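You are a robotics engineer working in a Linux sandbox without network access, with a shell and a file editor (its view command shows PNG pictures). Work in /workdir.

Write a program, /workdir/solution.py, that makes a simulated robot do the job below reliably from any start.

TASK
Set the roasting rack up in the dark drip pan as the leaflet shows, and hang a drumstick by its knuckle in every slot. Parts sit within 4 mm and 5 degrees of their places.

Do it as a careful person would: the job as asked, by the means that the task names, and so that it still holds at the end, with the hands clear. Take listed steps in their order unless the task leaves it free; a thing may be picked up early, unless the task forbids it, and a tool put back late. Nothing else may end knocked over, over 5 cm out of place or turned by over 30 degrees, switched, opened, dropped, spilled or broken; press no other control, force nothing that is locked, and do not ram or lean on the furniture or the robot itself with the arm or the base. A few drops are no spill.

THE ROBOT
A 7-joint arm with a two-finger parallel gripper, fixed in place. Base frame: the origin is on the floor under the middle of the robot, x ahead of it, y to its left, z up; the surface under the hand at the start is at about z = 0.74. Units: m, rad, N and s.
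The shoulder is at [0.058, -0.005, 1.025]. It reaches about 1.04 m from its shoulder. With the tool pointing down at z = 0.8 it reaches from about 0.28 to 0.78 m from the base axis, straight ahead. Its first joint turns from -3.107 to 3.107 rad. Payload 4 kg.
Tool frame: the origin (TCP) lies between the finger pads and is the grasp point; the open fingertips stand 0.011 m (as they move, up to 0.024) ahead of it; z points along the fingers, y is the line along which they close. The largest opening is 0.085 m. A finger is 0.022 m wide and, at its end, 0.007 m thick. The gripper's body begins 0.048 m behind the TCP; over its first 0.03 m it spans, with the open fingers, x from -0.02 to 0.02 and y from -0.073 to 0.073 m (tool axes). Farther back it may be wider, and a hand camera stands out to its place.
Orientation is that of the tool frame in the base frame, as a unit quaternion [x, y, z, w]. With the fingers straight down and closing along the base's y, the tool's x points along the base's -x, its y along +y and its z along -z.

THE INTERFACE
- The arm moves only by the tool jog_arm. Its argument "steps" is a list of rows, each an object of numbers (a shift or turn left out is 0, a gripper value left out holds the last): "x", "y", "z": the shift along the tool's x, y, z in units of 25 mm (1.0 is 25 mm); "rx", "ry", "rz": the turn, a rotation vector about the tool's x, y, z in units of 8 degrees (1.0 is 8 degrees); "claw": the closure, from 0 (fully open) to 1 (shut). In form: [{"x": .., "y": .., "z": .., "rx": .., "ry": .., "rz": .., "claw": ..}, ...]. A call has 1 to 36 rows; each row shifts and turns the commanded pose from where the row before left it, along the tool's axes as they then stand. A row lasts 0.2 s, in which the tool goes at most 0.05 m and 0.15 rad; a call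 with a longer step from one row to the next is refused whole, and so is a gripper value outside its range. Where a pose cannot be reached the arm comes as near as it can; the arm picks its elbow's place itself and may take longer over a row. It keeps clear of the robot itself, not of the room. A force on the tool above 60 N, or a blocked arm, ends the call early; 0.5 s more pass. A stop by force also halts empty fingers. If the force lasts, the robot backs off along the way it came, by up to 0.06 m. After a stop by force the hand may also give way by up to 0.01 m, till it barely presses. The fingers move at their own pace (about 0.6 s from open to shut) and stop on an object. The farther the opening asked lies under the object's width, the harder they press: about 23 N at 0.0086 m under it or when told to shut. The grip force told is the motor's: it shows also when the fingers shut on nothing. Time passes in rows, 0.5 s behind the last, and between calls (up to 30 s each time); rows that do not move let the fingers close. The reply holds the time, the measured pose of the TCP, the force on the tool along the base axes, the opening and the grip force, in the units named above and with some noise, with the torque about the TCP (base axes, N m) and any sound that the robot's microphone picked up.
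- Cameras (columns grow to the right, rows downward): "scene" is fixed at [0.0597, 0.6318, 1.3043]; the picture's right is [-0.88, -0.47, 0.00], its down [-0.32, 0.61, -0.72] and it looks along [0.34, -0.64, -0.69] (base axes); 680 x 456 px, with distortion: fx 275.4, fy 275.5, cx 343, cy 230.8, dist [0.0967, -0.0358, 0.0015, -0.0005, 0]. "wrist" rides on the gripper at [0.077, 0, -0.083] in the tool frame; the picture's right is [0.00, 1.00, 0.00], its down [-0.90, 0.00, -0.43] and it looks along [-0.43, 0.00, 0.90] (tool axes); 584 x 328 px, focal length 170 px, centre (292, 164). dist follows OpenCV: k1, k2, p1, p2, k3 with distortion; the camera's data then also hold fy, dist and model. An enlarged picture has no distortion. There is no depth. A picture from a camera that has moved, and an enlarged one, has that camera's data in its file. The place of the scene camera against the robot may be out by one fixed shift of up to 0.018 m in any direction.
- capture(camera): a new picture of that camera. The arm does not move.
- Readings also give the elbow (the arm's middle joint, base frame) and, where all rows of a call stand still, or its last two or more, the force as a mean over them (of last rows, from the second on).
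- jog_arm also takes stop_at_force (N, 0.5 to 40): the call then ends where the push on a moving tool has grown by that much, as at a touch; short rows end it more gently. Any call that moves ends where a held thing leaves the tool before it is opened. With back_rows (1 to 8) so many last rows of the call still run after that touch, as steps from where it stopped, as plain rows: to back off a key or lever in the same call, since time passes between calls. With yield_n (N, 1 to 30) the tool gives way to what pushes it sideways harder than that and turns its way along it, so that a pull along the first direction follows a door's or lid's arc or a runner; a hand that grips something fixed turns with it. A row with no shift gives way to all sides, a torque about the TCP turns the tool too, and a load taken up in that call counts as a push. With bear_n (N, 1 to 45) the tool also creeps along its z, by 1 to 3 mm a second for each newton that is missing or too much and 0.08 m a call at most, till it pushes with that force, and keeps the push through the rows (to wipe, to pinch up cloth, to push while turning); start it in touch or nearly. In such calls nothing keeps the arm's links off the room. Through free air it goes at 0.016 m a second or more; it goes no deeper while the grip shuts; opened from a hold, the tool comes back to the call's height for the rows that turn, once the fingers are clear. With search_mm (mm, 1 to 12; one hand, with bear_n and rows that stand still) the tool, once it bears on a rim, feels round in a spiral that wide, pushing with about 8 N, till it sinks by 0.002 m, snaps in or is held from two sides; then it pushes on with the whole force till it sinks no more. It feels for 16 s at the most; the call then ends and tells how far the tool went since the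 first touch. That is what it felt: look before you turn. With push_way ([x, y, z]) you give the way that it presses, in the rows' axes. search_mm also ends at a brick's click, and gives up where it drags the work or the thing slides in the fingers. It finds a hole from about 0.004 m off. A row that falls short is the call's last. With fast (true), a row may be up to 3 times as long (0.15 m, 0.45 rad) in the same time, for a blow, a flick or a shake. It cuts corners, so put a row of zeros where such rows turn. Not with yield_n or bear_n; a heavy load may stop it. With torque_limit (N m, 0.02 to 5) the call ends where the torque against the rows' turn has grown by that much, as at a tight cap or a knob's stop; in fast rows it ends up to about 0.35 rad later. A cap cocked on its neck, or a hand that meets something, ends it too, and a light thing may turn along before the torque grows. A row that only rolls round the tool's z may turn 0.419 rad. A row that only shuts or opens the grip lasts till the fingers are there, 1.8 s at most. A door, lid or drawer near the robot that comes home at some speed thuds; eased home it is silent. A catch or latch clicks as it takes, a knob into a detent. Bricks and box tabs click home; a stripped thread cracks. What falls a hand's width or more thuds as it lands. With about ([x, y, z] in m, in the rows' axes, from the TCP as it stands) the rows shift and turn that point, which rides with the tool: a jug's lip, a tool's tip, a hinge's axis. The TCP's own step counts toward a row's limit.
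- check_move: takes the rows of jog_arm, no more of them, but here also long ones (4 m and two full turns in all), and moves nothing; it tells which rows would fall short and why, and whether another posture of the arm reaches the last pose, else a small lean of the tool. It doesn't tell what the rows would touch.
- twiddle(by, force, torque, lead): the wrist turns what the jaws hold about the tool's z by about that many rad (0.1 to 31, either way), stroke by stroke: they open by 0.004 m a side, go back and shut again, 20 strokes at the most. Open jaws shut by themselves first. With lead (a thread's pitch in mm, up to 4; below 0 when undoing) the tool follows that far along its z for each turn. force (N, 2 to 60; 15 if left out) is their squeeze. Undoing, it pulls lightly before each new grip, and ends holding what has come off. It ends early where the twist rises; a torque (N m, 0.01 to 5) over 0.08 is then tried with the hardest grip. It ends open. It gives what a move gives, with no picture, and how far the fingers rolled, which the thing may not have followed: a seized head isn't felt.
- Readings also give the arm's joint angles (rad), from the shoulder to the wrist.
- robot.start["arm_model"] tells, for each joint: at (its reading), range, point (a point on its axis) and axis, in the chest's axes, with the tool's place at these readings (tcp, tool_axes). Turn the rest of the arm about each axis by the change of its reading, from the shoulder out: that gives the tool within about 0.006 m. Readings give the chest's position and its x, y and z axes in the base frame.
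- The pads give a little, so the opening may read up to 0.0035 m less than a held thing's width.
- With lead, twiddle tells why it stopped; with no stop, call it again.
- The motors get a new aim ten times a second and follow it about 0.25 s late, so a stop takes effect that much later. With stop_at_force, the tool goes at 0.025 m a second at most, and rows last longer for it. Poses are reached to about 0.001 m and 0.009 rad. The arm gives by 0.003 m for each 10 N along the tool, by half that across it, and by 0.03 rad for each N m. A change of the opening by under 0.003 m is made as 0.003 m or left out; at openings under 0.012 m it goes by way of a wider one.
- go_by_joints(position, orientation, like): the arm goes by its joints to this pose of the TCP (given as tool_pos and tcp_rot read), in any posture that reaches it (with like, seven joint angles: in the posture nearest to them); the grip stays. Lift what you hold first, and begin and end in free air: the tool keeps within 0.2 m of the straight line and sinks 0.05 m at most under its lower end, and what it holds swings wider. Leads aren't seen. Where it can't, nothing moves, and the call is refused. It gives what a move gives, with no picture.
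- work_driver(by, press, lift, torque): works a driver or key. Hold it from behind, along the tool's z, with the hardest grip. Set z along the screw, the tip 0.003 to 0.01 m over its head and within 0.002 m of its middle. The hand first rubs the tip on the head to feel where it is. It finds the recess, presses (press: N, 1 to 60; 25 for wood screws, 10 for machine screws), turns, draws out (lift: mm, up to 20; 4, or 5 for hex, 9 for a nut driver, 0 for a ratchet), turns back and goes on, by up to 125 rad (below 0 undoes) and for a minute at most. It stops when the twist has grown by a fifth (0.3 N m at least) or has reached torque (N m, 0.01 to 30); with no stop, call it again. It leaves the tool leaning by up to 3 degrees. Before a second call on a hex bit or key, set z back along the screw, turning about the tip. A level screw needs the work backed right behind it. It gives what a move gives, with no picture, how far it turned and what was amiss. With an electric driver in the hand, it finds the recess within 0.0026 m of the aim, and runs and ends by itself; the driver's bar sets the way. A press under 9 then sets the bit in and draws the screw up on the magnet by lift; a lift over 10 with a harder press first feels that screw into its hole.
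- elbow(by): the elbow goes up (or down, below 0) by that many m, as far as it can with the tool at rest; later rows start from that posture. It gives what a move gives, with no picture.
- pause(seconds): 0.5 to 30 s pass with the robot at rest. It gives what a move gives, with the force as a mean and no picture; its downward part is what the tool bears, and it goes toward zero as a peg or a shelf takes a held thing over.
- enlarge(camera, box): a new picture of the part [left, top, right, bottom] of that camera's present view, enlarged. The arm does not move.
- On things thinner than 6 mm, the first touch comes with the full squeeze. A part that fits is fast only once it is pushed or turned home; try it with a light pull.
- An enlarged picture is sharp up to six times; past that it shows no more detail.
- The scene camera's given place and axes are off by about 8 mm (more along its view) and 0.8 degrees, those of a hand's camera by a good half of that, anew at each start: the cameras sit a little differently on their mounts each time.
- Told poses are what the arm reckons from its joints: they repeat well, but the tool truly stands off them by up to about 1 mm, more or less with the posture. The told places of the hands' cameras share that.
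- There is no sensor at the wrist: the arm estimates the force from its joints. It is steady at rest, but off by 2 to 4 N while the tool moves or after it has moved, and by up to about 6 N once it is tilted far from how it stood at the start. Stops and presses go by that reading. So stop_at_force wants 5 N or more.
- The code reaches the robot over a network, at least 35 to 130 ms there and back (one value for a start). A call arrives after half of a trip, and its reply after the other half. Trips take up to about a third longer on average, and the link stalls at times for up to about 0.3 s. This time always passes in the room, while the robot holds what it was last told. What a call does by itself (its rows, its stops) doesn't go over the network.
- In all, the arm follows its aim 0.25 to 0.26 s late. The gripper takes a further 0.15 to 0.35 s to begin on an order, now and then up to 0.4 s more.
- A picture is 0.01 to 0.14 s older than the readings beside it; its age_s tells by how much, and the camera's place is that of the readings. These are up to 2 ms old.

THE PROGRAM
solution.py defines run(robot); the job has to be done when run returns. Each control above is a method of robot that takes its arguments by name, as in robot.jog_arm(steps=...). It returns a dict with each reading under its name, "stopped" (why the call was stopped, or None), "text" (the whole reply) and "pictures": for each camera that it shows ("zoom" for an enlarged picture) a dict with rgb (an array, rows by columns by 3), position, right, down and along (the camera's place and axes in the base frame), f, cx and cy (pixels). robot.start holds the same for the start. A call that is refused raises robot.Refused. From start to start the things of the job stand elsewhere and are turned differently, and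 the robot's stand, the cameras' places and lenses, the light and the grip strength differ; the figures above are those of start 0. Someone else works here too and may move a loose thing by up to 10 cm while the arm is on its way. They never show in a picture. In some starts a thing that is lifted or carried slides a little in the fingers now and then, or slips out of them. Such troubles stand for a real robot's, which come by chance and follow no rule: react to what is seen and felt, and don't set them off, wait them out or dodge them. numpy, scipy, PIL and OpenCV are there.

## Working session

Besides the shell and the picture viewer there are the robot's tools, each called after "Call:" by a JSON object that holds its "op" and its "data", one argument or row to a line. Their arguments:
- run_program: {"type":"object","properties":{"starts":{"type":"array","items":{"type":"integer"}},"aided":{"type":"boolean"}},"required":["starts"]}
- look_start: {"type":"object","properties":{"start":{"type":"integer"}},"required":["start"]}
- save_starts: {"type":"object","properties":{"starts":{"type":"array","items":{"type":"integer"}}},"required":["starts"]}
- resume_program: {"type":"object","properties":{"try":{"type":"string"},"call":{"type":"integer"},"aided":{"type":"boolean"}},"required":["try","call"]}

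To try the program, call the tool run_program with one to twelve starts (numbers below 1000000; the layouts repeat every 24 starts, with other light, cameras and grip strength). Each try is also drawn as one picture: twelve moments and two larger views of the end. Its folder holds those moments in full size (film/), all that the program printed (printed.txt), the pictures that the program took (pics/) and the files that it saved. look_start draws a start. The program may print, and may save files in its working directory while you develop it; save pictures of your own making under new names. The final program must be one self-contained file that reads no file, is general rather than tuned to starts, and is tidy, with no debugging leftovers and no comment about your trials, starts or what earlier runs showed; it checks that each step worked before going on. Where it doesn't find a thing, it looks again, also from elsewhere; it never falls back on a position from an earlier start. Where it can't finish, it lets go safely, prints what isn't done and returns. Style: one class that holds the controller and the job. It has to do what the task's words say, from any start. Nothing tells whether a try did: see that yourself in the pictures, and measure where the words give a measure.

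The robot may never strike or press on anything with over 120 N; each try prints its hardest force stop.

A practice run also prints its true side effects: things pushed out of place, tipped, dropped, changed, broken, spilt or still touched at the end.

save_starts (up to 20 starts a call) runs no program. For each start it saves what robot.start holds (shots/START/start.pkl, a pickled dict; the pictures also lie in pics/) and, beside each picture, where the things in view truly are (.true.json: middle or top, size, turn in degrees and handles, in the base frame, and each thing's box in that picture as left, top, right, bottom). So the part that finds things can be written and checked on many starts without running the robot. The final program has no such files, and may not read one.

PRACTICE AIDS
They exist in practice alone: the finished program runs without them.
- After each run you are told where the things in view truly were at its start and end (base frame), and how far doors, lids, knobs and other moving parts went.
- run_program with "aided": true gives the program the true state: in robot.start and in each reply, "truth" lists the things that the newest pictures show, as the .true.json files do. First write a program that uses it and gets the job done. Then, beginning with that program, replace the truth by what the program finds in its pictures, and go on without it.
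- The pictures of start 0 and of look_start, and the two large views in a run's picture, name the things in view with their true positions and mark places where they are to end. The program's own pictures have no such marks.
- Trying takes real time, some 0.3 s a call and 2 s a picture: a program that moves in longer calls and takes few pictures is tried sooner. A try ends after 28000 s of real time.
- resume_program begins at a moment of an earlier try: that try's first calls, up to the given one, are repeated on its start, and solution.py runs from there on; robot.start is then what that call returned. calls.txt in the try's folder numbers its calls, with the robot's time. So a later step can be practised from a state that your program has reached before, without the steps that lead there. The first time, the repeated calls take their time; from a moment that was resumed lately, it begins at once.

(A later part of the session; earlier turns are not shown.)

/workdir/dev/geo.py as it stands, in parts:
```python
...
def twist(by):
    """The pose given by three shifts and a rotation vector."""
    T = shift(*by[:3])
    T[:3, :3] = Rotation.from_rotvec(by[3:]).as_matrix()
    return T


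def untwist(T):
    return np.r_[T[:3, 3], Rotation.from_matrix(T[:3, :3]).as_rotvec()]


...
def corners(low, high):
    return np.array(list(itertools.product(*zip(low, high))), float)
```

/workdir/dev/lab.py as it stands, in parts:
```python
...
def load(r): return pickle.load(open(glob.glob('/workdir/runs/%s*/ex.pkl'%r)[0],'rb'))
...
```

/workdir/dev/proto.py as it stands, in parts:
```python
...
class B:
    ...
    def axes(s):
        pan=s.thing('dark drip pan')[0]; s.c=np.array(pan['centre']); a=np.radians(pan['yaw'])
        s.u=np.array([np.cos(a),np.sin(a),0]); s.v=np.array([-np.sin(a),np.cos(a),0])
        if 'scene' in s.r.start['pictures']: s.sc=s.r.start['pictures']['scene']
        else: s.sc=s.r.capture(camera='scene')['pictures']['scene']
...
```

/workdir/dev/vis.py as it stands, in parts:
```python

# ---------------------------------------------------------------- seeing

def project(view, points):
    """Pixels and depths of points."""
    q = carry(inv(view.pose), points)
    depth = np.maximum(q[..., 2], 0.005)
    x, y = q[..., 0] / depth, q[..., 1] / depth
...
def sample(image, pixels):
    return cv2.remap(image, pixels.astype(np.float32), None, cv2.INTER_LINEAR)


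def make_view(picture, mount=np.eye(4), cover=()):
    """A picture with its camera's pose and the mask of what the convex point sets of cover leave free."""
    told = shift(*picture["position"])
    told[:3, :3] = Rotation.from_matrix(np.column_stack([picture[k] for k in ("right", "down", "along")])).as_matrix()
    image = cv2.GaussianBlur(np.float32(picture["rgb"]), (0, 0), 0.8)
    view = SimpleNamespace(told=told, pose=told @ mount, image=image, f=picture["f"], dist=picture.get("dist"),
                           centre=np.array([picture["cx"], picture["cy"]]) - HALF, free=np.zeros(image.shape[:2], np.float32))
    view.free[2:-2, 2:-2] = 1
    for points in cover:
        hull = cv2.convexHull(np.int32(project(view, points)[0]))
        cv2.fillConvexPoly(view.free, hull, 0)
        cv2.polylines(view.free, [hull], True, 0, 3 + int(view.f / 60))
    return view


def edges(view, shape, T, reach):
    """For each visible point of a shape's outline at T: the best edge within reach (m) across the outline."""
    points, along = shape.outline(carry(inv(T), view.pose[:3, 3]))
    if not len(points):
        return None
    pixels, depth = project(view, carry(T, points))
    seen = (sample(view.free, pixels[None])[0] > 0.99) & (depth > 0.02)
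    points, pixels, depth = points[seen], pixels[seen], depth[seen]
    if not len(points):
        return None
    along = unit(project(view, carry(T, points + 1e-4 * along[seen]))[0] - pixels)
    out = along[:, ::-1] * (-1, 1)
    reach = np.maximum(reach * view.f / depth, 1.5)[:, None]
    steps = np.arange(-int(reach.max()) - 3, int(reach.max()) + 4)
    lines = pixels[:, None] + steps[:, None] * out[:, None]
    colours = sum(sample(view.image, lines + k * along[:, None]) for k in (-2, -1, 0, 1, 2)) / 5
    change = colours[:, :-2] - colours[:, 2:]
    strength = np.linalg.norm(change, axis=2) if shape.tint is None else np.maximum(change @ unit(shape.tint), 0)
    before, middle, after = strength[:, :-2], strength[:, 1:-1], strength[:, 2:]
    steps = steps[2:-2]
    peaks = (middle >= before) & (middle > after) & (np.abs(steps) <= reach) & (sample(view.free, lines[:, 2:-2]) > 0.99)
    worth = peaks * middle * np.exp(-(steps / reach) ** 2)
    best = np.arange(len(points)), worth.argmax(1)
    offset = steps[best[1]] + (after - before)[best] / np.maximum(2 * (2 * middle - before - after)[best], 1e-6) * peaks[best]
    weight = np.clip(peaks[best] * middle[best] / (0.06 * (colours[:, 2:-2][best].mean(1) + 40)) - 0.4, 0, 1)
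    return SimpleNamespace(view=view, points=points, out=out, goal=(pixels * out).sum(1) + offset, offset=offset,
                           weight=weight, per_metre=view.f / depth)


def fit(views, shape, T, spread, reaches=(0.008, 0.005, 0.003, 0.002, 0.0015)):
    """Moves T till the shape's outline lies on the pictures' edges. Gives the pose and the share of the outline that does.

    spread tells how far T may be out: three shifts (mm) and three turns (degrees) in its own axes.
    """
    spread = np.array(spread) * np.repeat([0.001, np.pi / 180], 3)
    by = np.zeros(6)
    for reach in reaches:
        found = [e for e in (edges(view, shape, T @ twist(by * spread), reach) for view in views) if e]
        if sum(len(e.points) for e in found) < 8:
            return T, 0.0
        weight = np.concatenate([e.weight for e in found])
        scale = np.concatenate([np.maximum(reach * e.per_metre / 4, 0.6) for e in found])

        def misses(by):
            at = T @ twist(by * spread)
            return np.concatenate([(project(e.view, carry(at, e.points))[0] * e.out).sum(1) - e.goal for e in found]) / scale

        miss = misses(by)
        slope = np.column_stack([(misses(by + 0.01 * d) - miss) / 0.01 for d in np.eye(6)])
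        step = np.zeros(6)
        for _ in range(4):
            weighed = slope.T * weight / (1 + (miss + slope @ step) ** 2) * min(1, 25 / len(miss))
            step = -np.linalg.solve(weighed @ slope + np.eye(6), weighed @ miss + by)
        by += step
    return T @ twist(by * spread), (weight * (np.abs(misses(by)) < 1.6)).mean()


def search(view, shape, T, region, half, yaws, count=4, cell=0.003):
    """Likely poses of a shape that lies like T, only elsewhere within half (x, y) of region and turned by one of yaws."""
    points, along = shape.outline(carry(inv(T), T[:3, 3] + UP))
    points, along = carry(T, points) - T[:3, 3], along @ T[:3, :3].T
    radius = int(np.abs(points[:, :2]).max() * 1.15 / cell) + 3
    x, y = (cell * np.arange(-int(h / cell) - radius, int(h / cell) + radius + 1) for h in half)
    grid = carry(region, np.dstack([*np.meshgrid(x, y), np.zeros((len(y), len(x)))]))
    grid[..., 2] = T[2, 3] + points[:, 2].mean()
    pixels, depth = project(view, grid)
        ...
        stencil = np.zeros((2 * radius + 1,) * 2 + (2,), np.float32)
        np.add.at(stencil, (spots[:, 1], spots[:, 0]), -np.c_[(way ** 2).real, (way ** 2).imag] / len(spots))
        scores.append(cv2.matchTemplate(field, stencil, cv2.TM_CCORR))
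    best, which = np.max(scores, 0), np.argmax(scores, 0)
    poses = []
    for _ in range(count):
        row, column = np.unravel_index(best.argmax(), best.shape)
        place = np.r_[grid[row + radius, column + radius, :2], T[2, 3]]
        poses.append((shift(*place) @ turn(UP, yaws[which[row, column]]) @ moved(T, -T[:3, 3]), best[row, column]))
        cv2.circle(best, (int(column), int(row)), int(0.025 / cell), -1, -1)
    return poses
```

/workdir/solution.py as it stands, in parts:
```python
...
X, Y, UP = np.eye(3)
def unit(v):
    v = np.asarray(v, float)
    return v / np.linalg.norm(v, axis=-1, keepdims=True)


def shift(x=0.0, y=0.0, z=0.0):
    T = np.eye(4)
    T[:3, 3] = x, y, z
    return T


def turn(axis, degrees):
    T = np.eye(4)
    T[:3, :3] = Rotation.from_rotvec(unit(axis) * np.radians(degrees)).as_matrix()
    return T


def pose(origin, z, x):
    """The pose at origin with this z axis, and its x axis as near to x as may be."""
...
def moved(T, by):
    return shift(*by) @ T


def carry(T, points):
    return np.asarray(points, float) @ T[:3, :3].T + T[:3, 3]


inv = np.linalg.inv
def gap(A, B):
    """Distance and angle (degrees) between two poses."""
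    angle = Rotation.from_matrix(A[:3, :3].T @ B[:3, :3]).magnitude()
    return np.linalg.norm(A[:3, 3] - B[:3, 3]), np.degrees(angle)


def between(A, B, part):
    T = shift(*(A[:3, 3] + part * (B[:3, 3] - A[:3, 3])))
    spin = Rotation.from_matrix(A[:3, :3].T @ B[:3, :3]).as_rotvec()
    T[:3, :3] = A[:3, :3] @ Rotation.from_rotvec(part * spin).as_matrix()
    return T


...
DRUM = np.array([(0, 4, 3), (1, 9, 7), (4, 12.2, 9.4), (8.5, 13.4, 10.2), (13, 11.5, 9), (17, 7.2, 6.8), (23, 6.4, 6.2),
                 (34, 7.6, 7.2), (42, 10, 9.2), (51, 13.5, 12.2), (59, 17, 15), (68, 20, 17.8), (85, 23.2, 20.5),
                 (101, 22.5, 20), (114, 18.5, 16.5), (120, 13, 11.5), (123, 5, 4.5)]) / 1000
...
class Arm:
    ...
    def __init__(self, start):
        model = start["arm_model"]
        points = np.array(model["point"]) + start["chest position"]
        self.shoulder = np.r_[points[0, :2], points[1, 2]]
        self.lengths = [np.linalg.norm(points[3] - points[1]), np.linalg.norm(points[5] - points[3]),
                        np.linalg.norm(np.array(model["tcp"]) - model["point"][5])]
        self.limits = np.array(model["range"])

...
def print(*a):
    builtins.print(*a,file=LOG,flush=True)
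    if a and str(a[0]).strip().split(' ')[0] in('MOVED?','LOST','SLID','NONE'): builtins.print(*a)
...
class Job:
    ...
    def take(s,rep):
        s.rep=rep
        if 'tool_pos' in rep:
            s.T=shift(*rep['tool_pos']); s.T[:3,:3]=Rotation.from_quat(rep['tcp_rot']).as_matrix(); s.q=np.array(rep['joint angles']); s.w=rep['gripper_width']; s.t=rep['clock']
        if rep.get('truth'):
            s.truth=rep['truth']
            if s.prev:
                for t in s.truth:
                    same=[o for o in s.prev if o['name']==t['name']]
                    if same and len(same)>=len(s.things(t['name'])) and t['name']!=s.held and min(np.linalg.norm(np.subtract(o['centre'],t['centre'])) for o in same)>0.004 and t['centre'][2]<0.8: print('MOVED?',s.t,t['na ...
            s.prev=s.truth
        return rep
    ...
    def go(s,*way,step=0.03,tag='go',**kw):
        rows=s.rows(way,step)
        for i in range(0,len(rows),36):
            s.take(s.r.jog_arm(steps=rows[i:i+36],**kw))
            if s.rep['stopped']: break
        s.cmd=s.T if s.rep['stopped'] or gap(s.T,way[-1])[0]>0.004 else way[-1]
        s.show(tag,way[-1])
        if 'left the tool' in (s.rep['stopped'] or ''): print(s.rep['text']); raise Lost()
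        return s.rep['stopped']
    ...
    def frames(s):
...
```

View /workdir/m1.png

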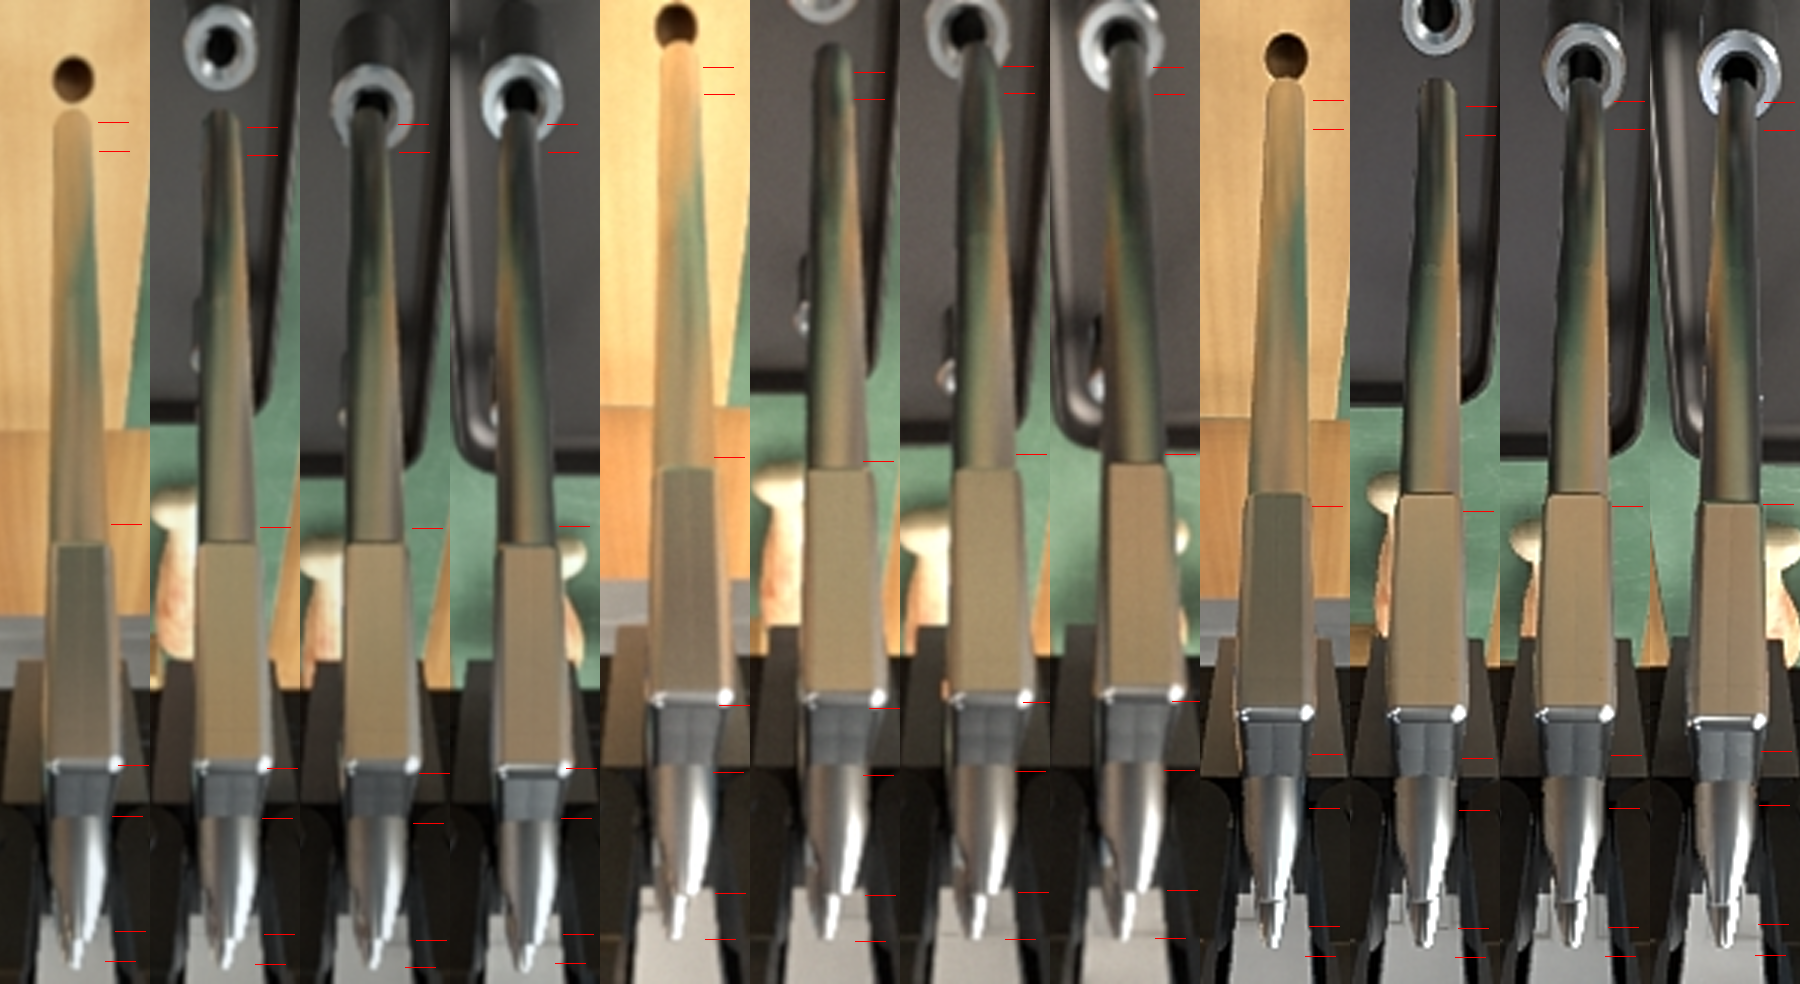

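```bash
cd /workdir/dev
cat > arm.py <<'E'

# ---------------------------------------------------------------- the arm and the room it has
SWIVELS = np.radians(np.arange(-90, 91, 7.5))


def make_arm(start):
    model = start["arm_model"]
    points = np.array(model["point"]) + start["chest position"]
    lengths = np.linalg.norm([points[3] - points[1], points[5] - points[3], np.subtract(model["tcp"], model["point"][5])], axis=1)
    return SimpleNamespace(shoulder=np.r_[points[0, :2], points[1, 2]], lengths=lengths, limits=np.array(model["range"]))


def tool_at(arm, q):
    T = shift(*arm.shoulder)
    for spin, bend, length in zip(np.degrees([q[0], -q[2], -q[4]]), np.degrees(q[1::2]), arm.lengths):
        T = T @ turn(UP, spin) @ turn(Y, bend) @ shift(0, 0, length)
    return T @ turn(UP, 180 - np.degrees(q[6]))


def postures(arm, T):
    """Joint angles that reach T, one set for each swivel of the elbow, and their margins (rad) to the limits."""
    upper, fore, hand = arm.lengths
    wrist = T[:3, 3] - hand * T[:3, 2] - arm.shoulder
    spare = upper + fore - np.linalg.norm(wrist)
    n, d = unit(wrist), upper + fore - max(spare, 1e-4)
    a = (upper ** 2 - fore ** 2 + d * d) / (2 * d)
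    top = unit(UP - n * n[2])
    aside = np.outer(np.cos(SWIVELS), top) + np.outer(np.sin(SWIVELS), np.cross(n, top))
    elbow = a * n + np.sqrt(max(upper ** 2 - a * a, 0)) * aside
    first = unit(elbow)
    ahead = np.sign(first[:, :2] @ n[:2] + 1e-9)
    q1, q2 = np.arctan2(ahead * first[:, 1], ahead * first[:, 0]), ahead * np.arccos(first[:, 2])
    R = Rotation.from_euler("ZY", np.c_[q1, q2])
    second = R.inv().apply(unit(n * d - elbow))
    q3, q4 = -np.arctan2(second[:, 1], second[:, 0]), np.arccos(np.clip(second[:, 2], -1, 1))
    M = (R * Rotation.from_euler("ZY", np.c_[-q3, q4])).inv().as_matrix() @ T[:3, :3] * (-1, -1, 1)
    q5, q6, q7 = -np.arctan2(M[:, 1, 2], M[:, 0, 2]), np.arccos(np.clip(M[:, 2, 2], -1, 1)), -np.arctan2(M[:, 2, 1], -M[:, 2, 0])
    q = np.c_[q1, q2, q3, q4, q5, q6, q7]
    margin = np.minimum(q - arm.limits[:, 0], arm.limits[:, 1] - q).min(1)
    return q, np.minimum(np.minimum(margin, q6), 12 * (spare - 0.004))


def posture(arm, poses):
    """The joint angles at the first pose whose swivel suits all the poses best, and its least margin."""
    sets, margins = zip(*(postures(arm, T) for T in poses))
    margin = np.min(margins, 0)
    for a, b in zip(sets, sets[1:]):
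        margin = np.where(np.abs(a - b).max(1) > np.pi, -1, margin)
    best = np.argmax(np.minimum(margin, 0.35) - 0.12 * SWIVELS ** 2)
    return sets[0][best], margin[best]


def hand_parts(width):
    """Convex pieces of the hand in tool axes, fingers first: each an outline in y and z, and its span in x."""
    h, tip = width / 2, finger_tip(width)
    knee = (0.067 + 0.16 * h, -0.078 - 0.55 * max(h - 0.017, 0))
    finger = [([(h, tip), (h + 0.007, tip), (h + 0.007, tip - 0.04), (h, tip - 0.04)], 0.011),
              ([(h, tip - 0.006), (h + 0.0135, tip - 0.006), (h + 0.0135, tip - 0.04), (h, tip - 0.04)], 0.009),
              ([(h, tip - 0.04), (h + 0.0135, tip - 0.04), (h + 0.031, tip - 0.048), (h + 0.002, tip - 0.052)], 0.015),
              ([(h + 0.02, tip - 0.048), (h + 0.031, tip - 0.048), knee, (0.04, -0.09)], 0.015),
              ([(h + 0.002, tip - 0.044), (h + 0.014, tip - 0.044), (0.019, -0.085), (0.007, -0.085)], 0.0195)]
    body = [(-20, 20, 43, -100, -70), (-20, 20, 20, -70, -50), (-39, 39, 18, -250, -100), (-18, 18, 39, -250, -100),
            (-30, 30, 30, -250, -100), (-47, 47, 47, -360, -250), (-57, -30, 15, -125, -87), (65, 102, 15, -121, -87),
            (39, 85, 47, -178, -140)]
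    return ([(np.array(outline) * (side, 1), (-x, x)) for outline, x in finger for side in (1, -1)]
            + [(np.array([(y, z1), (-y, z1), (-y, z0), (y, z0)]), (x0, x1)) for x0, x1, y, z0, z1 in np.array(body) / 1000])


def finger_tip(width):
    """How far the fingertips stand ahead of the TCP at an opening."""
    return np.sqrt(0.05715 ** 2 - (width / 2 - 0.0049) ** 2) - 0.033


def hand_points(width):
    points = []
    for outline, (x0, x1) in hand_parts(width):
        step = 0.005 if outline[:, 1].max() > -0.06 else 0.014
        ring = np.vstack([np.linspace(a, b, int(np.linalg.norm(b - a) / step) + 2)[:-1]
                          for a, b in zip(outline, np.roll(outline, -1, 0))])
        points += [np.c_[np.full(len(ring), x), ring] for x in np.linspace(x0, x1, int((x1 - x0) / step) + 2)]
    return np.vstack(points)


def clearance(room, points):
    """The least distance, up to 0.04 m, from points to a room of boxes (pose, low, high) and drumsticks (pose)."""
    least = 0.04
    for T, low, high in room.boxes:
        q = np.abs(carry(inv(T), points) - np.add(low, high) / 2) - np.subtract(high, low) / 2
        q = q[(q[:, 0] < least) & (q[:, 1] < least) & (q[:, 2] < least)]
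        least = (np.linalg.norm(np.maximum(q, 0), axis=1) + np.minimum(q.max(1), 0)).min(initial=least)
    for T in room.sticks:
        x, y, z = carry(inv(T), points).T
        out = np.hypot(x, y) - np.interp(BONE - z, DRUM[:, 0], DRUM[:, 1])
        end = np.maximum(z - BONE, BONE - z - DRUM[-1, 0])
        least = np.where(end > 0, np.hypot(np.maximum(out, 0), end), out).min(initial=least)
    return least


def swept(points, poses):
    return np.vstack([carry(T, points) for T in poses])

E
cat > /tmp/t6.py <<'E'
import pickle,time
for f in ('geo','shapes','vis','arm'): exec(open('/workdir/dev/%s.py'%f).read())
np.set_printoptions(precision=2,suppress=True,linewidth=170)
s=pickle.load(open('/workdir/shots/0/start.pkl','rb')); arm=make_arm(s); print(arm, tool_at(arm,np.array(s['joint angles']))[:3].round(3))
T=shift(.3,.1,1.1)@turn(X,170); q,m=postures(arm,T); print(max(gap(tool_at(arm,a),T)[0]+gap(tool_at(arm,a),T)[1] for a in q),q[12])
ang=np.linspace(0,2*np.pi,12,endpoint=False)
SK=np.vstack([np.c_[c+a*np.cos(ang),b*np.sin(ang),np.full(12,BONE-d)] for d,a,b,c in DRUM])
H=hand_points(.051); print(len(H))
for px,py in ((.42,.18),(.42,.35),(.56,.18),(.56,.35),(.49,.27)):
  P=shift(px,py,BOARD)@turn(UP,-45); L=P@shift(0,0,.129); print(px,py)
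  for side in(-1,1):
    out=[]
    for i,y in enumerate(SLOTS):
        boxes=[(P,(-1,-1,-.1),(1,1,0)),(P,(-.085,-.1425,0),(.085,.1425,.02))]
        for k in(1,-1):
            boxes+=[(P@shift(0,k*.122,.126),(-.049,-.0035,-.025),(.049,.0035,.011))]+[(P@shift(t*.042,k*.122),(-.003,-.003,0),(.003,.003,.11)) for t in(1,-1)]
        sticks=[L@shift(side*.036,v,.0145-BONE) for v in SLOTS[:i]]+[P@shift(side*.214,v,.02)@turn(UP,-side*90)@turn(X,96) for v in (.03,-.04,-.11)[i:]]
        room=SimpleNamespace(boxes=boxes,sticks=sticks); room2=SimpleNamespace(boxes=boxes+[(L,(-.055,-.135,-.003),(.055,.135,0))],sticks=sticks)
        best=[]
        for pitch in (0,8):
            G=turn(X,pitch)@pose((0,.011,0),-Y,UP); o=[]
            for tilt,roll in itertools.product((8,12,16,20,25,30,35),(-10,0,10,20,30,40,50)):
                S=L@shift(side*.034,y,.0065)@turn(UP,-side*90)@turn(X,tilt)@turn(UP,-side*roll)@shift(0,0,.0085-BONE); T=S@G; u=side*P[:3,0]
                m=posture(arm,[moved(T,.08*u+.025*UP),T])[1]
                if m<.05: continue
                c=min(clearance(room2,carry(T,H)),clearance(room,swept(SK,[S,moved(S,.015*u)])))
                o.append((min(c,.004)*1000+min(m,.25)*20-tilt*.12-abs(roll)*.02,tilt,roll,c*1000,m))
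            best.append('%d/%d c%.1f m%.2f'%max(o)[1:] if o else 'none')
        out.append(' '.join(best))
    print('  ',side,' | '.join(out))
E
time python /tmp/t6.py
```

```text
namespace(shoulder=array([0.06, 0.  , 1.02]), lengths=array([0.42, 0.31, 0.31]), limits=array([[-3.05,  3.05],
       [-2.2 ,  2.2 ],
       [-3.05,  3.05],
       [ 0.03,  2.53],
       [-3.05,  3.05],
       [-2.04,  2.04],
       [-3.05,  3.05]])) [[-1.    0.    0.    0.55]
 [ 0.    1.   -0.    0.05]
 [-0.   -0.   -1.    1.01]]
4.723435615672133e-14 [ 0.57 -0.06 -0.    1.76  0.15  1.54 -0.58]
3164
0.42 0.18
   -1 16/20 c4.3 m0.34 16/20 c4.3 m0.46 | 16/10 c4.3 m0.41 16/10 c4.3 m0.38 | 16/10 c4.3 m0.33 16/10 c4.3 m0.42 | 25/0 c7.0 m0.44 25/0 c6.4 m0.38
   1 16/20 c4.1 m0.35 16/20 c4.1 m0.35 | 16/20 c4.1 m0.35 16/10 c4.2 m0.32 | 16/10 c4.2 m0.25 16/10 c4.2 m0.35 | 25/10 c4.9 m0.35 25/0 c6.4 m0.31
0.42 0.35
   -1 16/20 c4.3 m0.40 16/20 c4.3 m0.46 | 16/10 c4.3 m0.38 16/10 c4.3 m0.38 | 16/10 c4.3 m0.36 16/10 c4.3 m0.40 | 25/0 c7.0 m0.37 25/0 c6.4 m0.38
   1 16/20 c4.1 m0.38 16/20 c4.1 m0.47 | 16/10 c4.2 m0.34 16/10 c4.2 m0.35 | 16/10 c4.2 m0.35 16/10 c4.2 m0.35 | 25/0 c7.0 m0.38 25/0 c6.4 m0.39
0.56 0.18
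   -1 16/20 c4.3 m0.41 16/20 c4.3 m0.34 | 16/10 c4.3 m0.34 16/10 c4.3 m0.37 | 16/10 c4.3 m0.37 16/10 c4.3 m0.37 | 25/0 c7.0 m0.35 25/0 c6.4 m0.37
   1 16/40 c4.0 m0.31 16/40 c4.0 m0.42 | 16/40 c4.0 m0.35 16/30 c4.0 m0.28 | 16/30 c4.0 m0.26 16/30 c4.0 m0.35 | 35/20 c11.1 m0.26 30/20 c5.8 m0.34
0.56 0.35
   -1 16/20 c4.3 m0.52 16/20 c4.3 m0.63 | 16/10 c4.3 m0.37 16/10 c4.3 m0.48 | 16/10 c4.3 m0.42 16/10 c4.3 m0.49 | 25/0 c7.0 m0.41 25/0 c6.4 m0.51
   1 16/40 c4.0 m0.48 16/40 c4.0 m0.52 | 16/30 c4.0 m0.35 16/30 c4.0 m0.46 | 16/20 c4.1 m0.25 16/20 c4.1 m0.36 | 30/10 c8.3 m0.25 25/10 c4.9 m0.33
0.49 0.27
   -1 16/20 c4.3 m0.37 16/20 c4.3 m0.35 | 16/10 c4.3 m0.34 16/10 c4.3 m0.35 | 16/10 c4.3 m0.34 16/10 c4.3 m0.42 | 25/0 c7.0 m0.41 25/0 c6.4 m0.40
   1 16/30 c4.0 m0.35 16/20 c4.1 m0.32 | 16/20 c4.1 m0.34 16/20 c4.1 m0.35 | 16/20 c4.1 m0.36 16/10 c4.2 m0.30 | 25/10 c4.9 m0.35 25/10 c4.9 m0.37
real	0m6.772s
user	0m6.823s
sys	0m0.052s
```

```bash
cd /workdir/dev; cat > shapes.py <<'E'

# ---------------------------------------------------------------- the things
# A shape gives its outline, as points and tangents, for an eye's place in its own axes. Its tint, if it has one, is the
# colour by which it stands out from what lies round it.

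def trace(line, step=0.004):
    """Evenly spaced points and tangents of a line through given points."""
    line = np.array(line, float)
    line = np.c_[line, np.zeros((len(line), 3 - line.shape[1]))]
    run = np.r_[0, np.cumsum(np.linalg.norm(np.diff(line, axis=0), axis=1))]
    marks = np.linspace(0, run[-1], 2 * max(int(run[-1] / step), 1) + 1)[1::2]
    behind, points, ahead = (np.column_stack([np.interp(marks + d, run, c) for c in line.T]) for d in (-3e-4, 0, 3e-4))
    return points, unit(ahead - behind)


def arc(x, y, start, end, count=9):
    angles = np.radians(np.linspace(start, end, count))
    return np.c_[x * np.cos(angles), y * np.sin(angles)]


def oval(x, y, radius, centre, step):
    """A level rectangle with these half sizes and round corners, anticlockwise."""
    ring = np.vstack([arc(radius, radius, 90 * k, 90 * k + 90) + (a * (x - radius), b * (y - radius))
                      for k, (a, b) in enumerate(((1, 1), (-1, 1), (-1, -1), (1, -1)))])
    points, along = trace([*ring, ring[0]], step)
    return points + centre, along


def joined(*lines):
    return tuple(np.vstack(part) for part in zip(*lines))


def box_edges(low, high, eye, step):
    """The edges of a box that the eye sees."""
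    ends, lines = np.array([low, high]), []
    facing = np.array([eye < ends[0], eye > ends[1]])
    for k, m, n in itertools.product(range(3), (0, 1), (0, 1)):
        i, j = (k + 1) % 3, (k + 2) % 3
        if facing[m, i] or facing[n, j]:
            line = ends.copy()
            line[:, i], line[:, j] = ends[m, i], ends[n, j]
            lines.append(trace(line, step))
    return lines


def shape(outline, tint=None):
    return SimpleNamespace(outline=outline if callable(outline) else lambda eye: outline, tint=tint)


# The pan's origin is under its middle, on the board.
BOARD = 0.752
SOCKETS = np.array([(x, y, 0.0295) for x in (-0.042, 0.042) for y in (-0.122, 0.122)])
PAN_BOX = ((-0.085, -0.1425, 0), (0.085, 0.1425, 0.02))
RIM = shape(oval(0.085, 0.1425, 0.018, (0, 0, 0.02), 0.006), tint=(-1, -1, -1))

# The stand's origin is in the middle of its top, a frame's between its feet.
STAND_BOX = ((-0.0575, -0.0575, -0.03), (0.0575, 0.0575, 0))
STAND_HOLES = joined(*(oval(0.004, 0.004, 0.004, (x, y, 0), 0.003) for x in (-0.042, 0.042) for y in (-0.04, 0.04)))
STAND = shape(lambda eye: joined(*box_edges(*STAND_BOX, eye, 0.005), STAND_HOLES))
FRAME_BOXES = [((-0.049, -0.0035, 0.097), (0.049, 0.0035, 0.133)),
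               ((-0.045, -0.003, 0), (-0.039, 0.003, 0.097)), ((0.039, -0.003, 0), (0.045, 0.003, 0.097))]


def frame_outline(eye):
    lines = box_edges((-0.049, -0.0035, 0.097), (0.049, 0.0035, 0.122), eye, 0.003)
    for x, side in itertools.product((-0.042, 0.042), (-1, 1)):
        foot = (x, 0, 0) + side * 0.003 * unit(np.cross(UP, eye - (x, 0, 0)))
        lines.append(trace([foot + 0.03 * UP, foot + 0.092 * UP], 0.005))
    return joined(*lines)


FRAME = shape(frame_outline)
FRAME_END = shape(joined(trace(arc(0.003, 0.003, 105, 255) - (0.042, 0), 0.0006),
                         *(trace([(-0.042, y, 0.002), (-0.042, y, 0.022)], 0.005) for y in (-0.003, 0.003)),
                         *(trace([(-0.049, -0.002, z), (-0.049, 0.002, z)], 0.0006) for z in (0.0975, 0.1215))))

# The plate's origin is in the middle of its upper face.
SLOTS = (0.084, 0.028, -0.028, -0.084)
PLATE_BOXES = [((-0.055, -0.135, -0.003), (0.055, 0.135, 0)), ((-0.006, -0.035, 0), (0.006, 0.035, 0.022))]


def plate_edge(side):
    line = [(0, -0.135), *(arc(0.008, 0.008, -90, 0) + (0.047, -0.127))]
    for y in sorted(SLOTS):
        line += [(0.055, y - 0.012), (0.049, y - 0.008), *(arc(0.008, 0.008, 270, 90) + (0.028, y)),
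                 (0.049, y + 0.008), (0.055, y + 0.012)]
    return trace(side * np.array([*line, *(arc(0.008, 0.008, 0, 90) + (0.047, 0.127)), (0, 0.135)]))


PLATE = shape(joined(plate_edge(1), plate_edge(-1),
                     *(oval(0.0036, 0.0052, 0.003, (x, y, 0), 0.003) for x in (-0.03, 0.03) for y in (-0.122, 0.122))))

# A drumstick's origin is in its belly, with z toward the knuckle, whose top lies BONE away.
# Its profile: distance from that top, half width (x), half thickness (y), bend of the middle line (x).
BONE = 0.081
DRUM = np.array([(0, 1, 4, 8.5, 13, 17, 23, 34, 42, 51, 59, 68, 77, 85, 93, 101, 108, 114, 120, 123),
                 (4, 9.6, 13, 14, 11.8, 7.3, 6.2, 7.9, 10.5, 14, 16.9, 19.6, 22, 23.3, 23.3, 22.6, 21.2, 19, 14.5, 5),
                 (3, 7.3, 9.4, 10, 9.2, 6.4, 5.8, 7, 9.2, 12.1, 15.2, 17.9, 19.5, 20.1, 20.1, 19.8, 19, 17.2, 12.5, 4.5),
                 (0, 0, 0, 0, 0, 0, 0, 0, -0.3, -0.9, -1.7, -2.4, -2.4, -1.9, -1.2, -0.4, 0.6, 1.1, 1.1, 1.1)]).T / 1000
SKIN = np.vstack([np.c_[arc(a, b, 0, 330, 12) + (c, 0), np.full(12, BONE - d)] for d, a, b, c in DRUM])
KNUCKLE_AT = shift(0, 0, BONE - 0.0085)
LYING = shift(0, 0, 0.02) @ turn(X, 96)


def stick_outline(eye):
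    rings, slope = trace(DRUM[:, :2], 0.0015)
    d, a = rings[:, :2].T
    b, c = (np.interp(d, DRUM[:, 0], DRUM[:, k]) for k in (2, 3))
    flare = slope[:, 1] / slope[:, 0] / a
    facing = (c - eye[0]) / a - 1j * eye[1] / b
    cosine = (flare * (d + eye[2] - BONE) - 1) / np.abs(facing)
    angle = np.angle(facing) + np.outer((1, -1), np.arccos(np.clip(cosine, -1, 1)))
    points = np.stack(np.broadcast_arrays(c + a * np.cos(angle), b * np.sin(angle), BONE - d), -1)
    normals = np.stack(np.broadcast_arrays(np.cos(angle) / a, np.sin(angle) / b, flare), -1)
    points, normals = (v[:, np.abs(cosine) < 1].reshape(-1, 3) for v in (points, normals))
    return points, unit(np.cross(eye - points, normals))


def knuckle_outline(eye):
    radii = np.array([0.014, 0.0102, 0.0085])
    ring = carry(pose((0, 0, 0), eye / radii, X), np.c_[arc(1, 1, 0, 360, 37), np.zeros(37)])
    return trace(ring * radii, 0.002)


STICK = shape(stick_outline)
KNUCKLE = shape(knuckle_outline)

E
python - <<'E'
s=open('/workdir/dev/vis.py').read()
s=s.replace('centre=np.array([picture["cx"], picture["cy"]]) - HALF','centre=np.array([picture["cx"], picture["cy"]]) - 0.5')
s=s.replace("def edges(view, shape,","def edges(view, thing,").replace("def fit(views, shape,","def fit(views, thing,").replace("def search(view, shape,","def search(view, thing,")
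s=s.replace("shape.outline","thing.outline").replace("shape.tint","thing.tint").replace("edges(view, shape,","edges(view, thing,")
s=s.replace('''poses.append((shift(*place) @ turn(UP, yaws[which[row, column]]) @ moved(T, -T[:3, 3]), best[row, column]))''','''poses.append(shift(*place) @ turn(UP, yaws[which[row, column]]) @ moved(T, -T[:3, 3]))''')
s=s.rstrip()+'''


def best_fit(views, thing, guesses, spread, reaches=REACHES):
    """The fit, of those from several guesses, that puts the most of the outline on edges."""
    def worth(found):
        visible = [edges(view, thing, found[0], reaches[-1]) for view in views]
        return found[1] * sum(len(e.points) for e in visible if e) ** 0.5

    return max((fit(views, thing, T, spread, reaches) for T in guesses), key=worth)


def colour_at(view, points):
    """The middling colour at the points that the view shows, or black."""
    pixels = project(view, points)[0][None]
    seen = sample(view.free, pixels) > 0.99
    return np.median(sample(view.image, pixels)[seen], axis=0) if seen.any() else np.zeros(3)


def is_flesh(view, points):
    red, green, blue = colour_at(view, points)
    return red > 90 and red >= green and red > 1.04 * blue


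def shows(view, points):
    pixels, depth = project(view, points)
    return ((sample(view.free, pixels[None])[0] > 0.99) & (depth > 0.02)).mean()


def find_socket(view, T):
    """The pixel of the middle of a socket's bright ring near T, or None."""
    x, y = np.meshgrid(*2 * [np.arange(-32, 33) * 0.0005])
    pixels = project(view, carry(T, np.dstack([x, y, 0 * x])))[0]
    radius = np.hypot(x, y)[12:-12, 12:-12]
    ring = np.float32((radius > 0.0045) & (radius < 0.008))
    match = cv2.matchTemplate(np.log(sample(view.image, pixels).mean(2) + 40), ring, cv2.TM_CCOEFF_NORMED)
    _, score, _, (column, row) = cv2.minMaxLoc(match)
    free = sample(view.free, pixels)[12:-12, 12:-12].min() > 0.99
    return pixels[row + 20, column + 20] if free and score > 0.4 else None


def fit_pan(views, guess, loose=0.0):
    """The pan's pose by its sockets, the change of the camera's mount (if that is loose), and how many sockets agree."""
    marks = []
    for view in views:
        rim, score = fit([view], RIM, guess, (8, 8, 0, 0, 0, 2), WIDE_REACHES)
        pixels = [find_socket(view, rim @ shift(*socket)) if score > 0.4 else None for socket in SOCKETS]
        marks += [(view, socket, pixel) for socket, pixel in zip(SOCKETS, pixels) if pixel is not None]
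    if len(marks) < 2:
        return guess, np.eye(4), 0
    spread = np.r_[np.array((5, 5, 5, 0.6, 0.6, 0.6)) * loose, 50, 50, loose, 0, 0, 10] * np.tile(MM_DEGREES, 2)

    def poses(by):
        return guess @ twist((by * spread)[6:]), twist((by * spread)[:6])

    def misses(by):
        """In units of half a millimetre."""
        pan, mount = poses(by)
        out = []
        for view, socket, pixel in marks:
            at, depth = project(view, carry(view.pose @ inv(view.pose @ mount) @ pan, socket))
            out += list((at - pixel) * depth / view.f / 0.0005)
        return np.r_[out, by]

    found = least_squares(misses, np.zeros(12), loss="soft_l1")
    return *poses(found.x), (np.linalg.norm(found.fun[:-12].reshape(-1, 2), axis=1) < 5).sum()

'''
s=s.replace('''# ---------------------------------------------------------------- seeing
''','''# ---------------------------------------------------------------- seeing
MM_DEGREES = np.repeat([0.001, np.pi / 180], 3)
REACHES = (0.008, 0.005, 0.003, 0.002, 0.0015)
WIDE_REACHES = (0.014, 0.01, 0.006, 0.003, 0.002)

''').replace("reaches=(0.008, 0.005, 0.003, 0.002, 0.0015))","reaches=REACHES)").replace("np.array(spread) * np.repeat([0.001, np.pi / 180], 3)","spread * MM_DEGREES")
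open('/workdir/dev/vis.py','w').write(s)
E
cat > job.py <<'E'

# ---------------------------------------------------------------- the job
FRAME_GRASP = shift(0.001, 0, 0.111) @ turn(Y, -32) @ pose((0, 0, 0), -UP, -X)
PLATE_GRASP = shift(0, 0, 0.028) @ turn(X, 14) @ pose((0, 0, 0), -UP, Y)
STICK_GRASP = pose((0, 0.011, 0), -Y, UP)
PLATE_SEAT = shift(0, 0, 0.129)
KNUCKLE_X, KNUCKLE_Z = 0.036, 0.0065
WIDE_OPEN = 0.0855


class RackBuilder:
    """Moves the arm, looks and does the job. A step that doesn't work raises RuntimeError and is tried anew."""

    def __init__(self, robot):
        self.robot, self.arm = robot, make_arm(robot.start)
        self.held = self.way_out = None
        self.read(robot.start)
        self.lens = make_view(robot.start["pictures"]["wrist"])
        self.camera, self.mount = inv(self.tool) @ self.lens.told, np.eye(4)
        self.board = self.pan = self.stand = self.plate = None
        self.spare_frames, self.frames, self.lying, self.hung = [], {}, [], {}

    def build(self):
        parts = [("finding the pan", self.survey), ("the far frame", self.set_frame, 1), ("the near frame", self.set_frame, -1),
                 ("the plate", self.set_plate)]
        for name, *step in parts:
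            if not self.attempt(name, *step):
                print("Not done: the rack isn't set up and no drumstick hangs.")
                return
        for side in (-1, 1):
            self.fill(side)
        centred = self.attempt("centring the plate", self.centre_plate)
        checked = self.attempt("the last look", self.inspect)
        if len(self.hung) < 8:
            print(f"Not done: {8 - len(self.hung)} of the slots have no drumstick.")
        elif centred and checked:
            print("Done: the rack stands and eight drumsticks hang in it.")

    def attempt(self, name, step, *args, tries=5):
        for _ in range(tries):
            try:
                step(*args)
                return True
            except (RuntimeError, self.robot.Refused) as trouble:
                print(f"Trouble with {name}: {trouble}")
                self.recover()
        print(f"Not done: {name}.")
        return False

    def recover(self):
        """Brings the hand into free air and puts down what it holds."""
        for _ in range(3):
            try:
                self.back_out()
                if self.held:
                    self.put_down()
                return
            except (RuntimeError, self.robot.Refused) as trouble:
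                print(f"Trouble with letting go: {trouble}")

    # ------------------------------------------------------------ moving

    def read(self, reply):
        self.tool = shift(*reply["tool_pos"])
        self.tool[:3, :3] = Rotation.from_quat(reply["tcp_rot"]).as_matrix()
        self.joints, self.width = np.array(reply["joint angles"]), reply["gripper_width"]
        stopped = reply.get("stopped")
        if self.held and (self.width < self.held.least_width or "left the tool" in (stopped or "")):
            self.held = None
            raise RuntimeError("it slipped out of the fingers")
        return stopped

    def jog(self, *way, step=0.03, **limits):
        """Goes straight through these poses. Tells why it stopped short, if it did."""
        rows = []
        for A, B in zip((self.tool, *way), way):
            distance, angle = gap(A, B)
            count = int(max(distance / step, angle / 6.5)) + 1
            poses = [between(A, B, k / count) for k in range(count + 1)]
            rows += [untwist(inv(P) @ Q) / np.repeat([0.025, np.radians(8)], 3) for P, Q in zip(poses, poses[1:])]
        for first in range(0, len(rows), 36):
            steps = [dict(zip(("x", "y", "z", "rx", "ry", "rz"), row.tolist())) for row in rows[first:first + 36]]
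            stopped = self.read(self.robot.jog_arm(steps=steps, **limits))
            if stopped:
                return stopped
        return None

    def go(self, *way, **options):
        stopped = self.jog(*way, **options)
        distance, angle = gap(self.tool, way[-1])
        if distance > 0.006 or angle > 3:
            raise RuntimeError(stopped or "the arm fell short")

    def back_out(self):
        way_out, self.way_out = self.way_out, None
        if way_out is not None:
            self.go(way_out, step=0.015)

    def grip(self, width):
        self.read(self.robot.jog_arm(steps=[{"claw": float(np.clip(1 - width / WIDE_OPEN, 0, 1))}]))

    def take(self, thing, body, opening, widths):
        """Shuts the fingers to an opening on the thing at this pose, whose body is a set of points."""
        self.grip(opening)
        if not widths[0] < self.width < widths[1]:
            self.grip(widths[1] + 0.012)
            raise RuntimeError("the fingers didn't close on it")
        self.held = SimpleNamespace(grasp=inv(thing) @ self.tool, body=body, least_width=widths[0], home=thing)

    def release(self, opening):
        self.held = None
        self.grip(opening)

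    def put_down(self):
        """Sets the held thing down: a drumstick at a free place, a part where it came from."""
        down = self.free_place() if self.held.body is SKIN else self.held.home @ self.held.grasp
        self.travel(moved(down, 0.06 * UP), down)
        self.way_out = self.tool
        self.go(moved(down, 0.03 * UP))
        self.jog(down, step=0.01, stop_at_force=6)
        self.release(self.width + 0.014)
        self.back_out()

    def room(self, without=None):
        """What stands in the hand's way, as far as it is known."""
        boxes = [(shift(0, 0, BOARD), (0.15, -1, -0.1), (1.5, 1, 0))]
        if self.board is not None:
            leaflet = self.board @ shift(0, 0.176) @ turn(X, -17)
            boxes += [(leaflet, (-0.25, 0, 0), (0.25, 0.2, 0.27)), (self.pan, *PAN_BOX)]
        if self.stand is not None:
            boxes.append((self.stand, *STAND_BOX))
        for frame in self.spare_frames + [self.pan @ seat for seat in self.frames.values()]:
            boxes += [(frame, *box) for box in FRAME_BOXES]
        if self.plate is not None and self.plate is not without:
            boxes += [(self.plate, *box) for box in PLATE_BOXES]
        hanging = [self.plate @ knuckle @ inv(KNUCKLE_AT) for knuckle in self.hung.values()]
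        return SimpleNamespace(boxes=boxes, sticks=[T for T in self.lying if T is not without] + hanging)

    def travel(self, goal, *then):
        """Goes over whatever is in the way to a pose, in a posture that also suits the poses that follow it."""
        room, points = self.room(), hand_points(self.width)[::3]
        if self.held:
            points = np.vstack([points, carry(inv(self.held.grasp), self.held.body)])
        routes = []
        for level in (0.0, 0.92, 0.97, 1.02, 1.08, 1.15):
            start, end = self.raised(self.tool, level), self.raised(goal, level)
            options = postures(self.arm, start)[0]
            first = self.joints if start is self.tool else options[np.abs(options - self.joints).sum(1).argmin()]
            last, margin = posture(self.arm, [end, goal, *then])
            if margin < 0.03:
                continue
            path = [tool_at(self.arm, q) for q in np.linspace(first, last, int(np.abs(last - first).max() / 0.07) + 3)]
            way = [between(self.tool, start, k / 4) for k in range(4)] + path + [between(end, goal, k / 4) for k in range(1, 5)]
            free = np.array([clearance(room, carry(T, points)) for T in way])
            run = np.r_[0, np.cumsum([gap(A, B)[0] for A, B in zip(way, way[1:])])]
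            wanted = np.minimum(0.03, np.minimum(free[0] + 0.1 * run, free[-1] + 0.1 * (run[-1] - run)))
            routes.append(((free / np.maximum(wanted, 0.004))[1:].min(), start, end, last))
            if routes[-1][0] > 0.8:
                break
        worth, start, end, last = max(routes, key=lambda route: route[0], default=(0, None, None, None))
        if worth < 0.3:
            raise RuntimeError("there is no free way")
        if start is not self.tool:
            self.go(start)
        self.swing(last)
        if end is not goal or gap(self.tool, goal)[0] > 0.006:
            self.go(goal)

    def raised(self, T, level):
        """T lifted to a level, and drawn in as far as the arm needs to reach it there."""
        if T[2, 3] >= level:
            return T
        inward = unit((self.arm.shoulder - T[:3, 3]) * (1, 1, 0))
        poses = [moved(T, (level - T[2, 3]) * UP + d * inward) for d in np.arange(0, 0.15, 0.015)]
        return next((P for P in poses if posture(self.arm, [P])[1] > 0.12), poses[0])

    def swing(self, joints):
        """Goes evenly by the joints, in pieces so short that the robot has no cause to choose another way."""
        half = (self.joints + joints) / 2
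        middle, goal = tool_at(self.arm, half), tool_at(self.arm, joints)
        if gap(middle, between(self.tool, goal, 0.5))[0] > 0.1 or middle[2, 3] < min(self.tool[2, 3], goal[2, 3]) - 0.03:
            self.swing(half)
            self.swing(joints)
            return
        try:
            stopped = self.read(self.robot.go_by_joints(position=goal[:3, 3].tolist(), like=joints.tolist(),
                                                        orientation=Rotation.from_matrix(goal[:3, :3]).as_quat().tolist()))
        except self.robot.Refused:
            self.go(*(tool_at(self.arm, q) for q in np.linspace(self.joints, joints, 7)[1:]))
            return
        if stopped:
            raise RuntimeError(stopped)

    # ------------------------------------------------------------ looking

    def look(self, points=None, cover=()):
        """A view by the hand's camera, enlarged to these points if some are given."""
        self.lens.pose, box = self.tool @ self.camera @ self.mount, np.zeros((2, 2))
        if points is not None:
            pixels = project(self.lens, points)[0]
            box = np.clip([pixels.min(0) - 12, pixels.max(0) + 12], 0, self.lens.free.shape[::-1])
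        if (box[1] - box[0]).min() > 20:
            reply, name = self.robot.enlarge(camera="wrist", box=box.ravel().tolist()), "zoom"
        else:
            reply, name = self.robot.capture(camera="wrist"), "wrist"
        hand = [carry(self.tool, [(x, *point) for x in span for point in outline]) for outline, span in hand_parts(self.width)[:12]]
        return make_view(reply["pictures"][name], self.mount, [*hand, *cover])

    def face(self, target, distance, yaw=0, lean=0):
        """Brings the camera over a target, turned and leaning about as asked, so that it shows clear of the fingers."""
        for more_yaw, more_lean in itertools.product((0, 15, -15, 30, -30), (0, 10, -10, 20, -20)):
            eye = target @ turn(UP, yaw + more_yaw) @ turn(X, lean + more_lean) @ shift(0, 0, distance) @ turn(X, 165)
            tool = eye @ inv(self.camera)
            if posture(self.arm, [tool])[1] > 0.12 and clearance(self.room(), carry(tool, hand_points(self.width))) > 0.03:
                self.travel(tool)
                return
        raise RuntimeError("there is no place to look from")

    def views(self, target, distance, points=None, yaw=0):
        """Views of a target, each from another place."""
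        for more_yaw, lean, farther in ((0, 0, 0), (45, 15, 0.03), (-45, 15, 0.03), (0, -15, 0.08)):
            self.face(target, distance + farther, yaw + more_yaw, lean)
            yield self.look(points)

    def search_pan(self, view, region, half):
        """The pan, with its y away from the robot, or None."""
        outward = np.degrees(np.arctan2(region[1, 3], region[0, 3]))
        guesses = search(view, RIM, shift(0, 0, BOARD), region, half, np.arange(outward - 180, outward, 3), count=3)
        pan, score = best_fit([view], RIM, guesses, (8, 8, 0, 0, 0, 2), WIDE_REACHES)
        return pan if score > 0.5 and colour_at(view, carry(pan, SOCKETS * (0.8, 0.6, 0))).max() < 130 else None

    def survey(self):
        """Finds the pan, and by it how the hand's camera sits on its mount."""
        ahead = shift(0.5, 0.15, BOARD)
        scene = make_view(self.robot.capture(camera="scene")["pictures"]["scene"])
        rough = self.search_pan(scene, ahead, (0.3, 0.4))
        for view in self.views(ahead @ turn(UP, -70) if rough is None else rough, 0.42):
            pan = self.search_pan(view, ahead, (0.3, 0.4))
            if pan is not None and fit_pan([view], pan)[2] >= 3:
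                break
        else:
            raise RuntimeError("the pan isn't in sight")
        self.board = self.pan = pan
        views = []
        for x, distance, yaw in ((0.2, 0.36, 0), (0, 0.24, 80), (0, 0.42, 0), (0, 0.24, -80), (-0.24, 0.36, 0)):
            self.face(pan @ shift(x), distance, yaw)
            views.append(self.look(carry(pan, corners(*PAN_BOX))))
            if x:
                self.spot_sticks(self.look())
        pan, change, count = fit_pan(views, pan, loose=1.0)
        if count < 14:
            raise RuntimeError("the views of the pan disagree")
        self.board, self.pan, self.mount = pan, pan, self.mount @ change

    def spot_pan(self, view):
        """Follows the pan, which may have moved. Tells whether the view shows it."""
        pan, _, count = fit_pan([view], self.pan)
        if count < 3:
            guess = self.search_pan(view, self.pan, (0.15, 0.15))
            if guess is not None:
                pan, _, count = fit_pan([view], guess if guess[:3, 1] @ self.pan[:3, 1] > 0 else guess @ turn(UP, 180))
        if count >= 3:
            self.pan = pan
        return count >= 3

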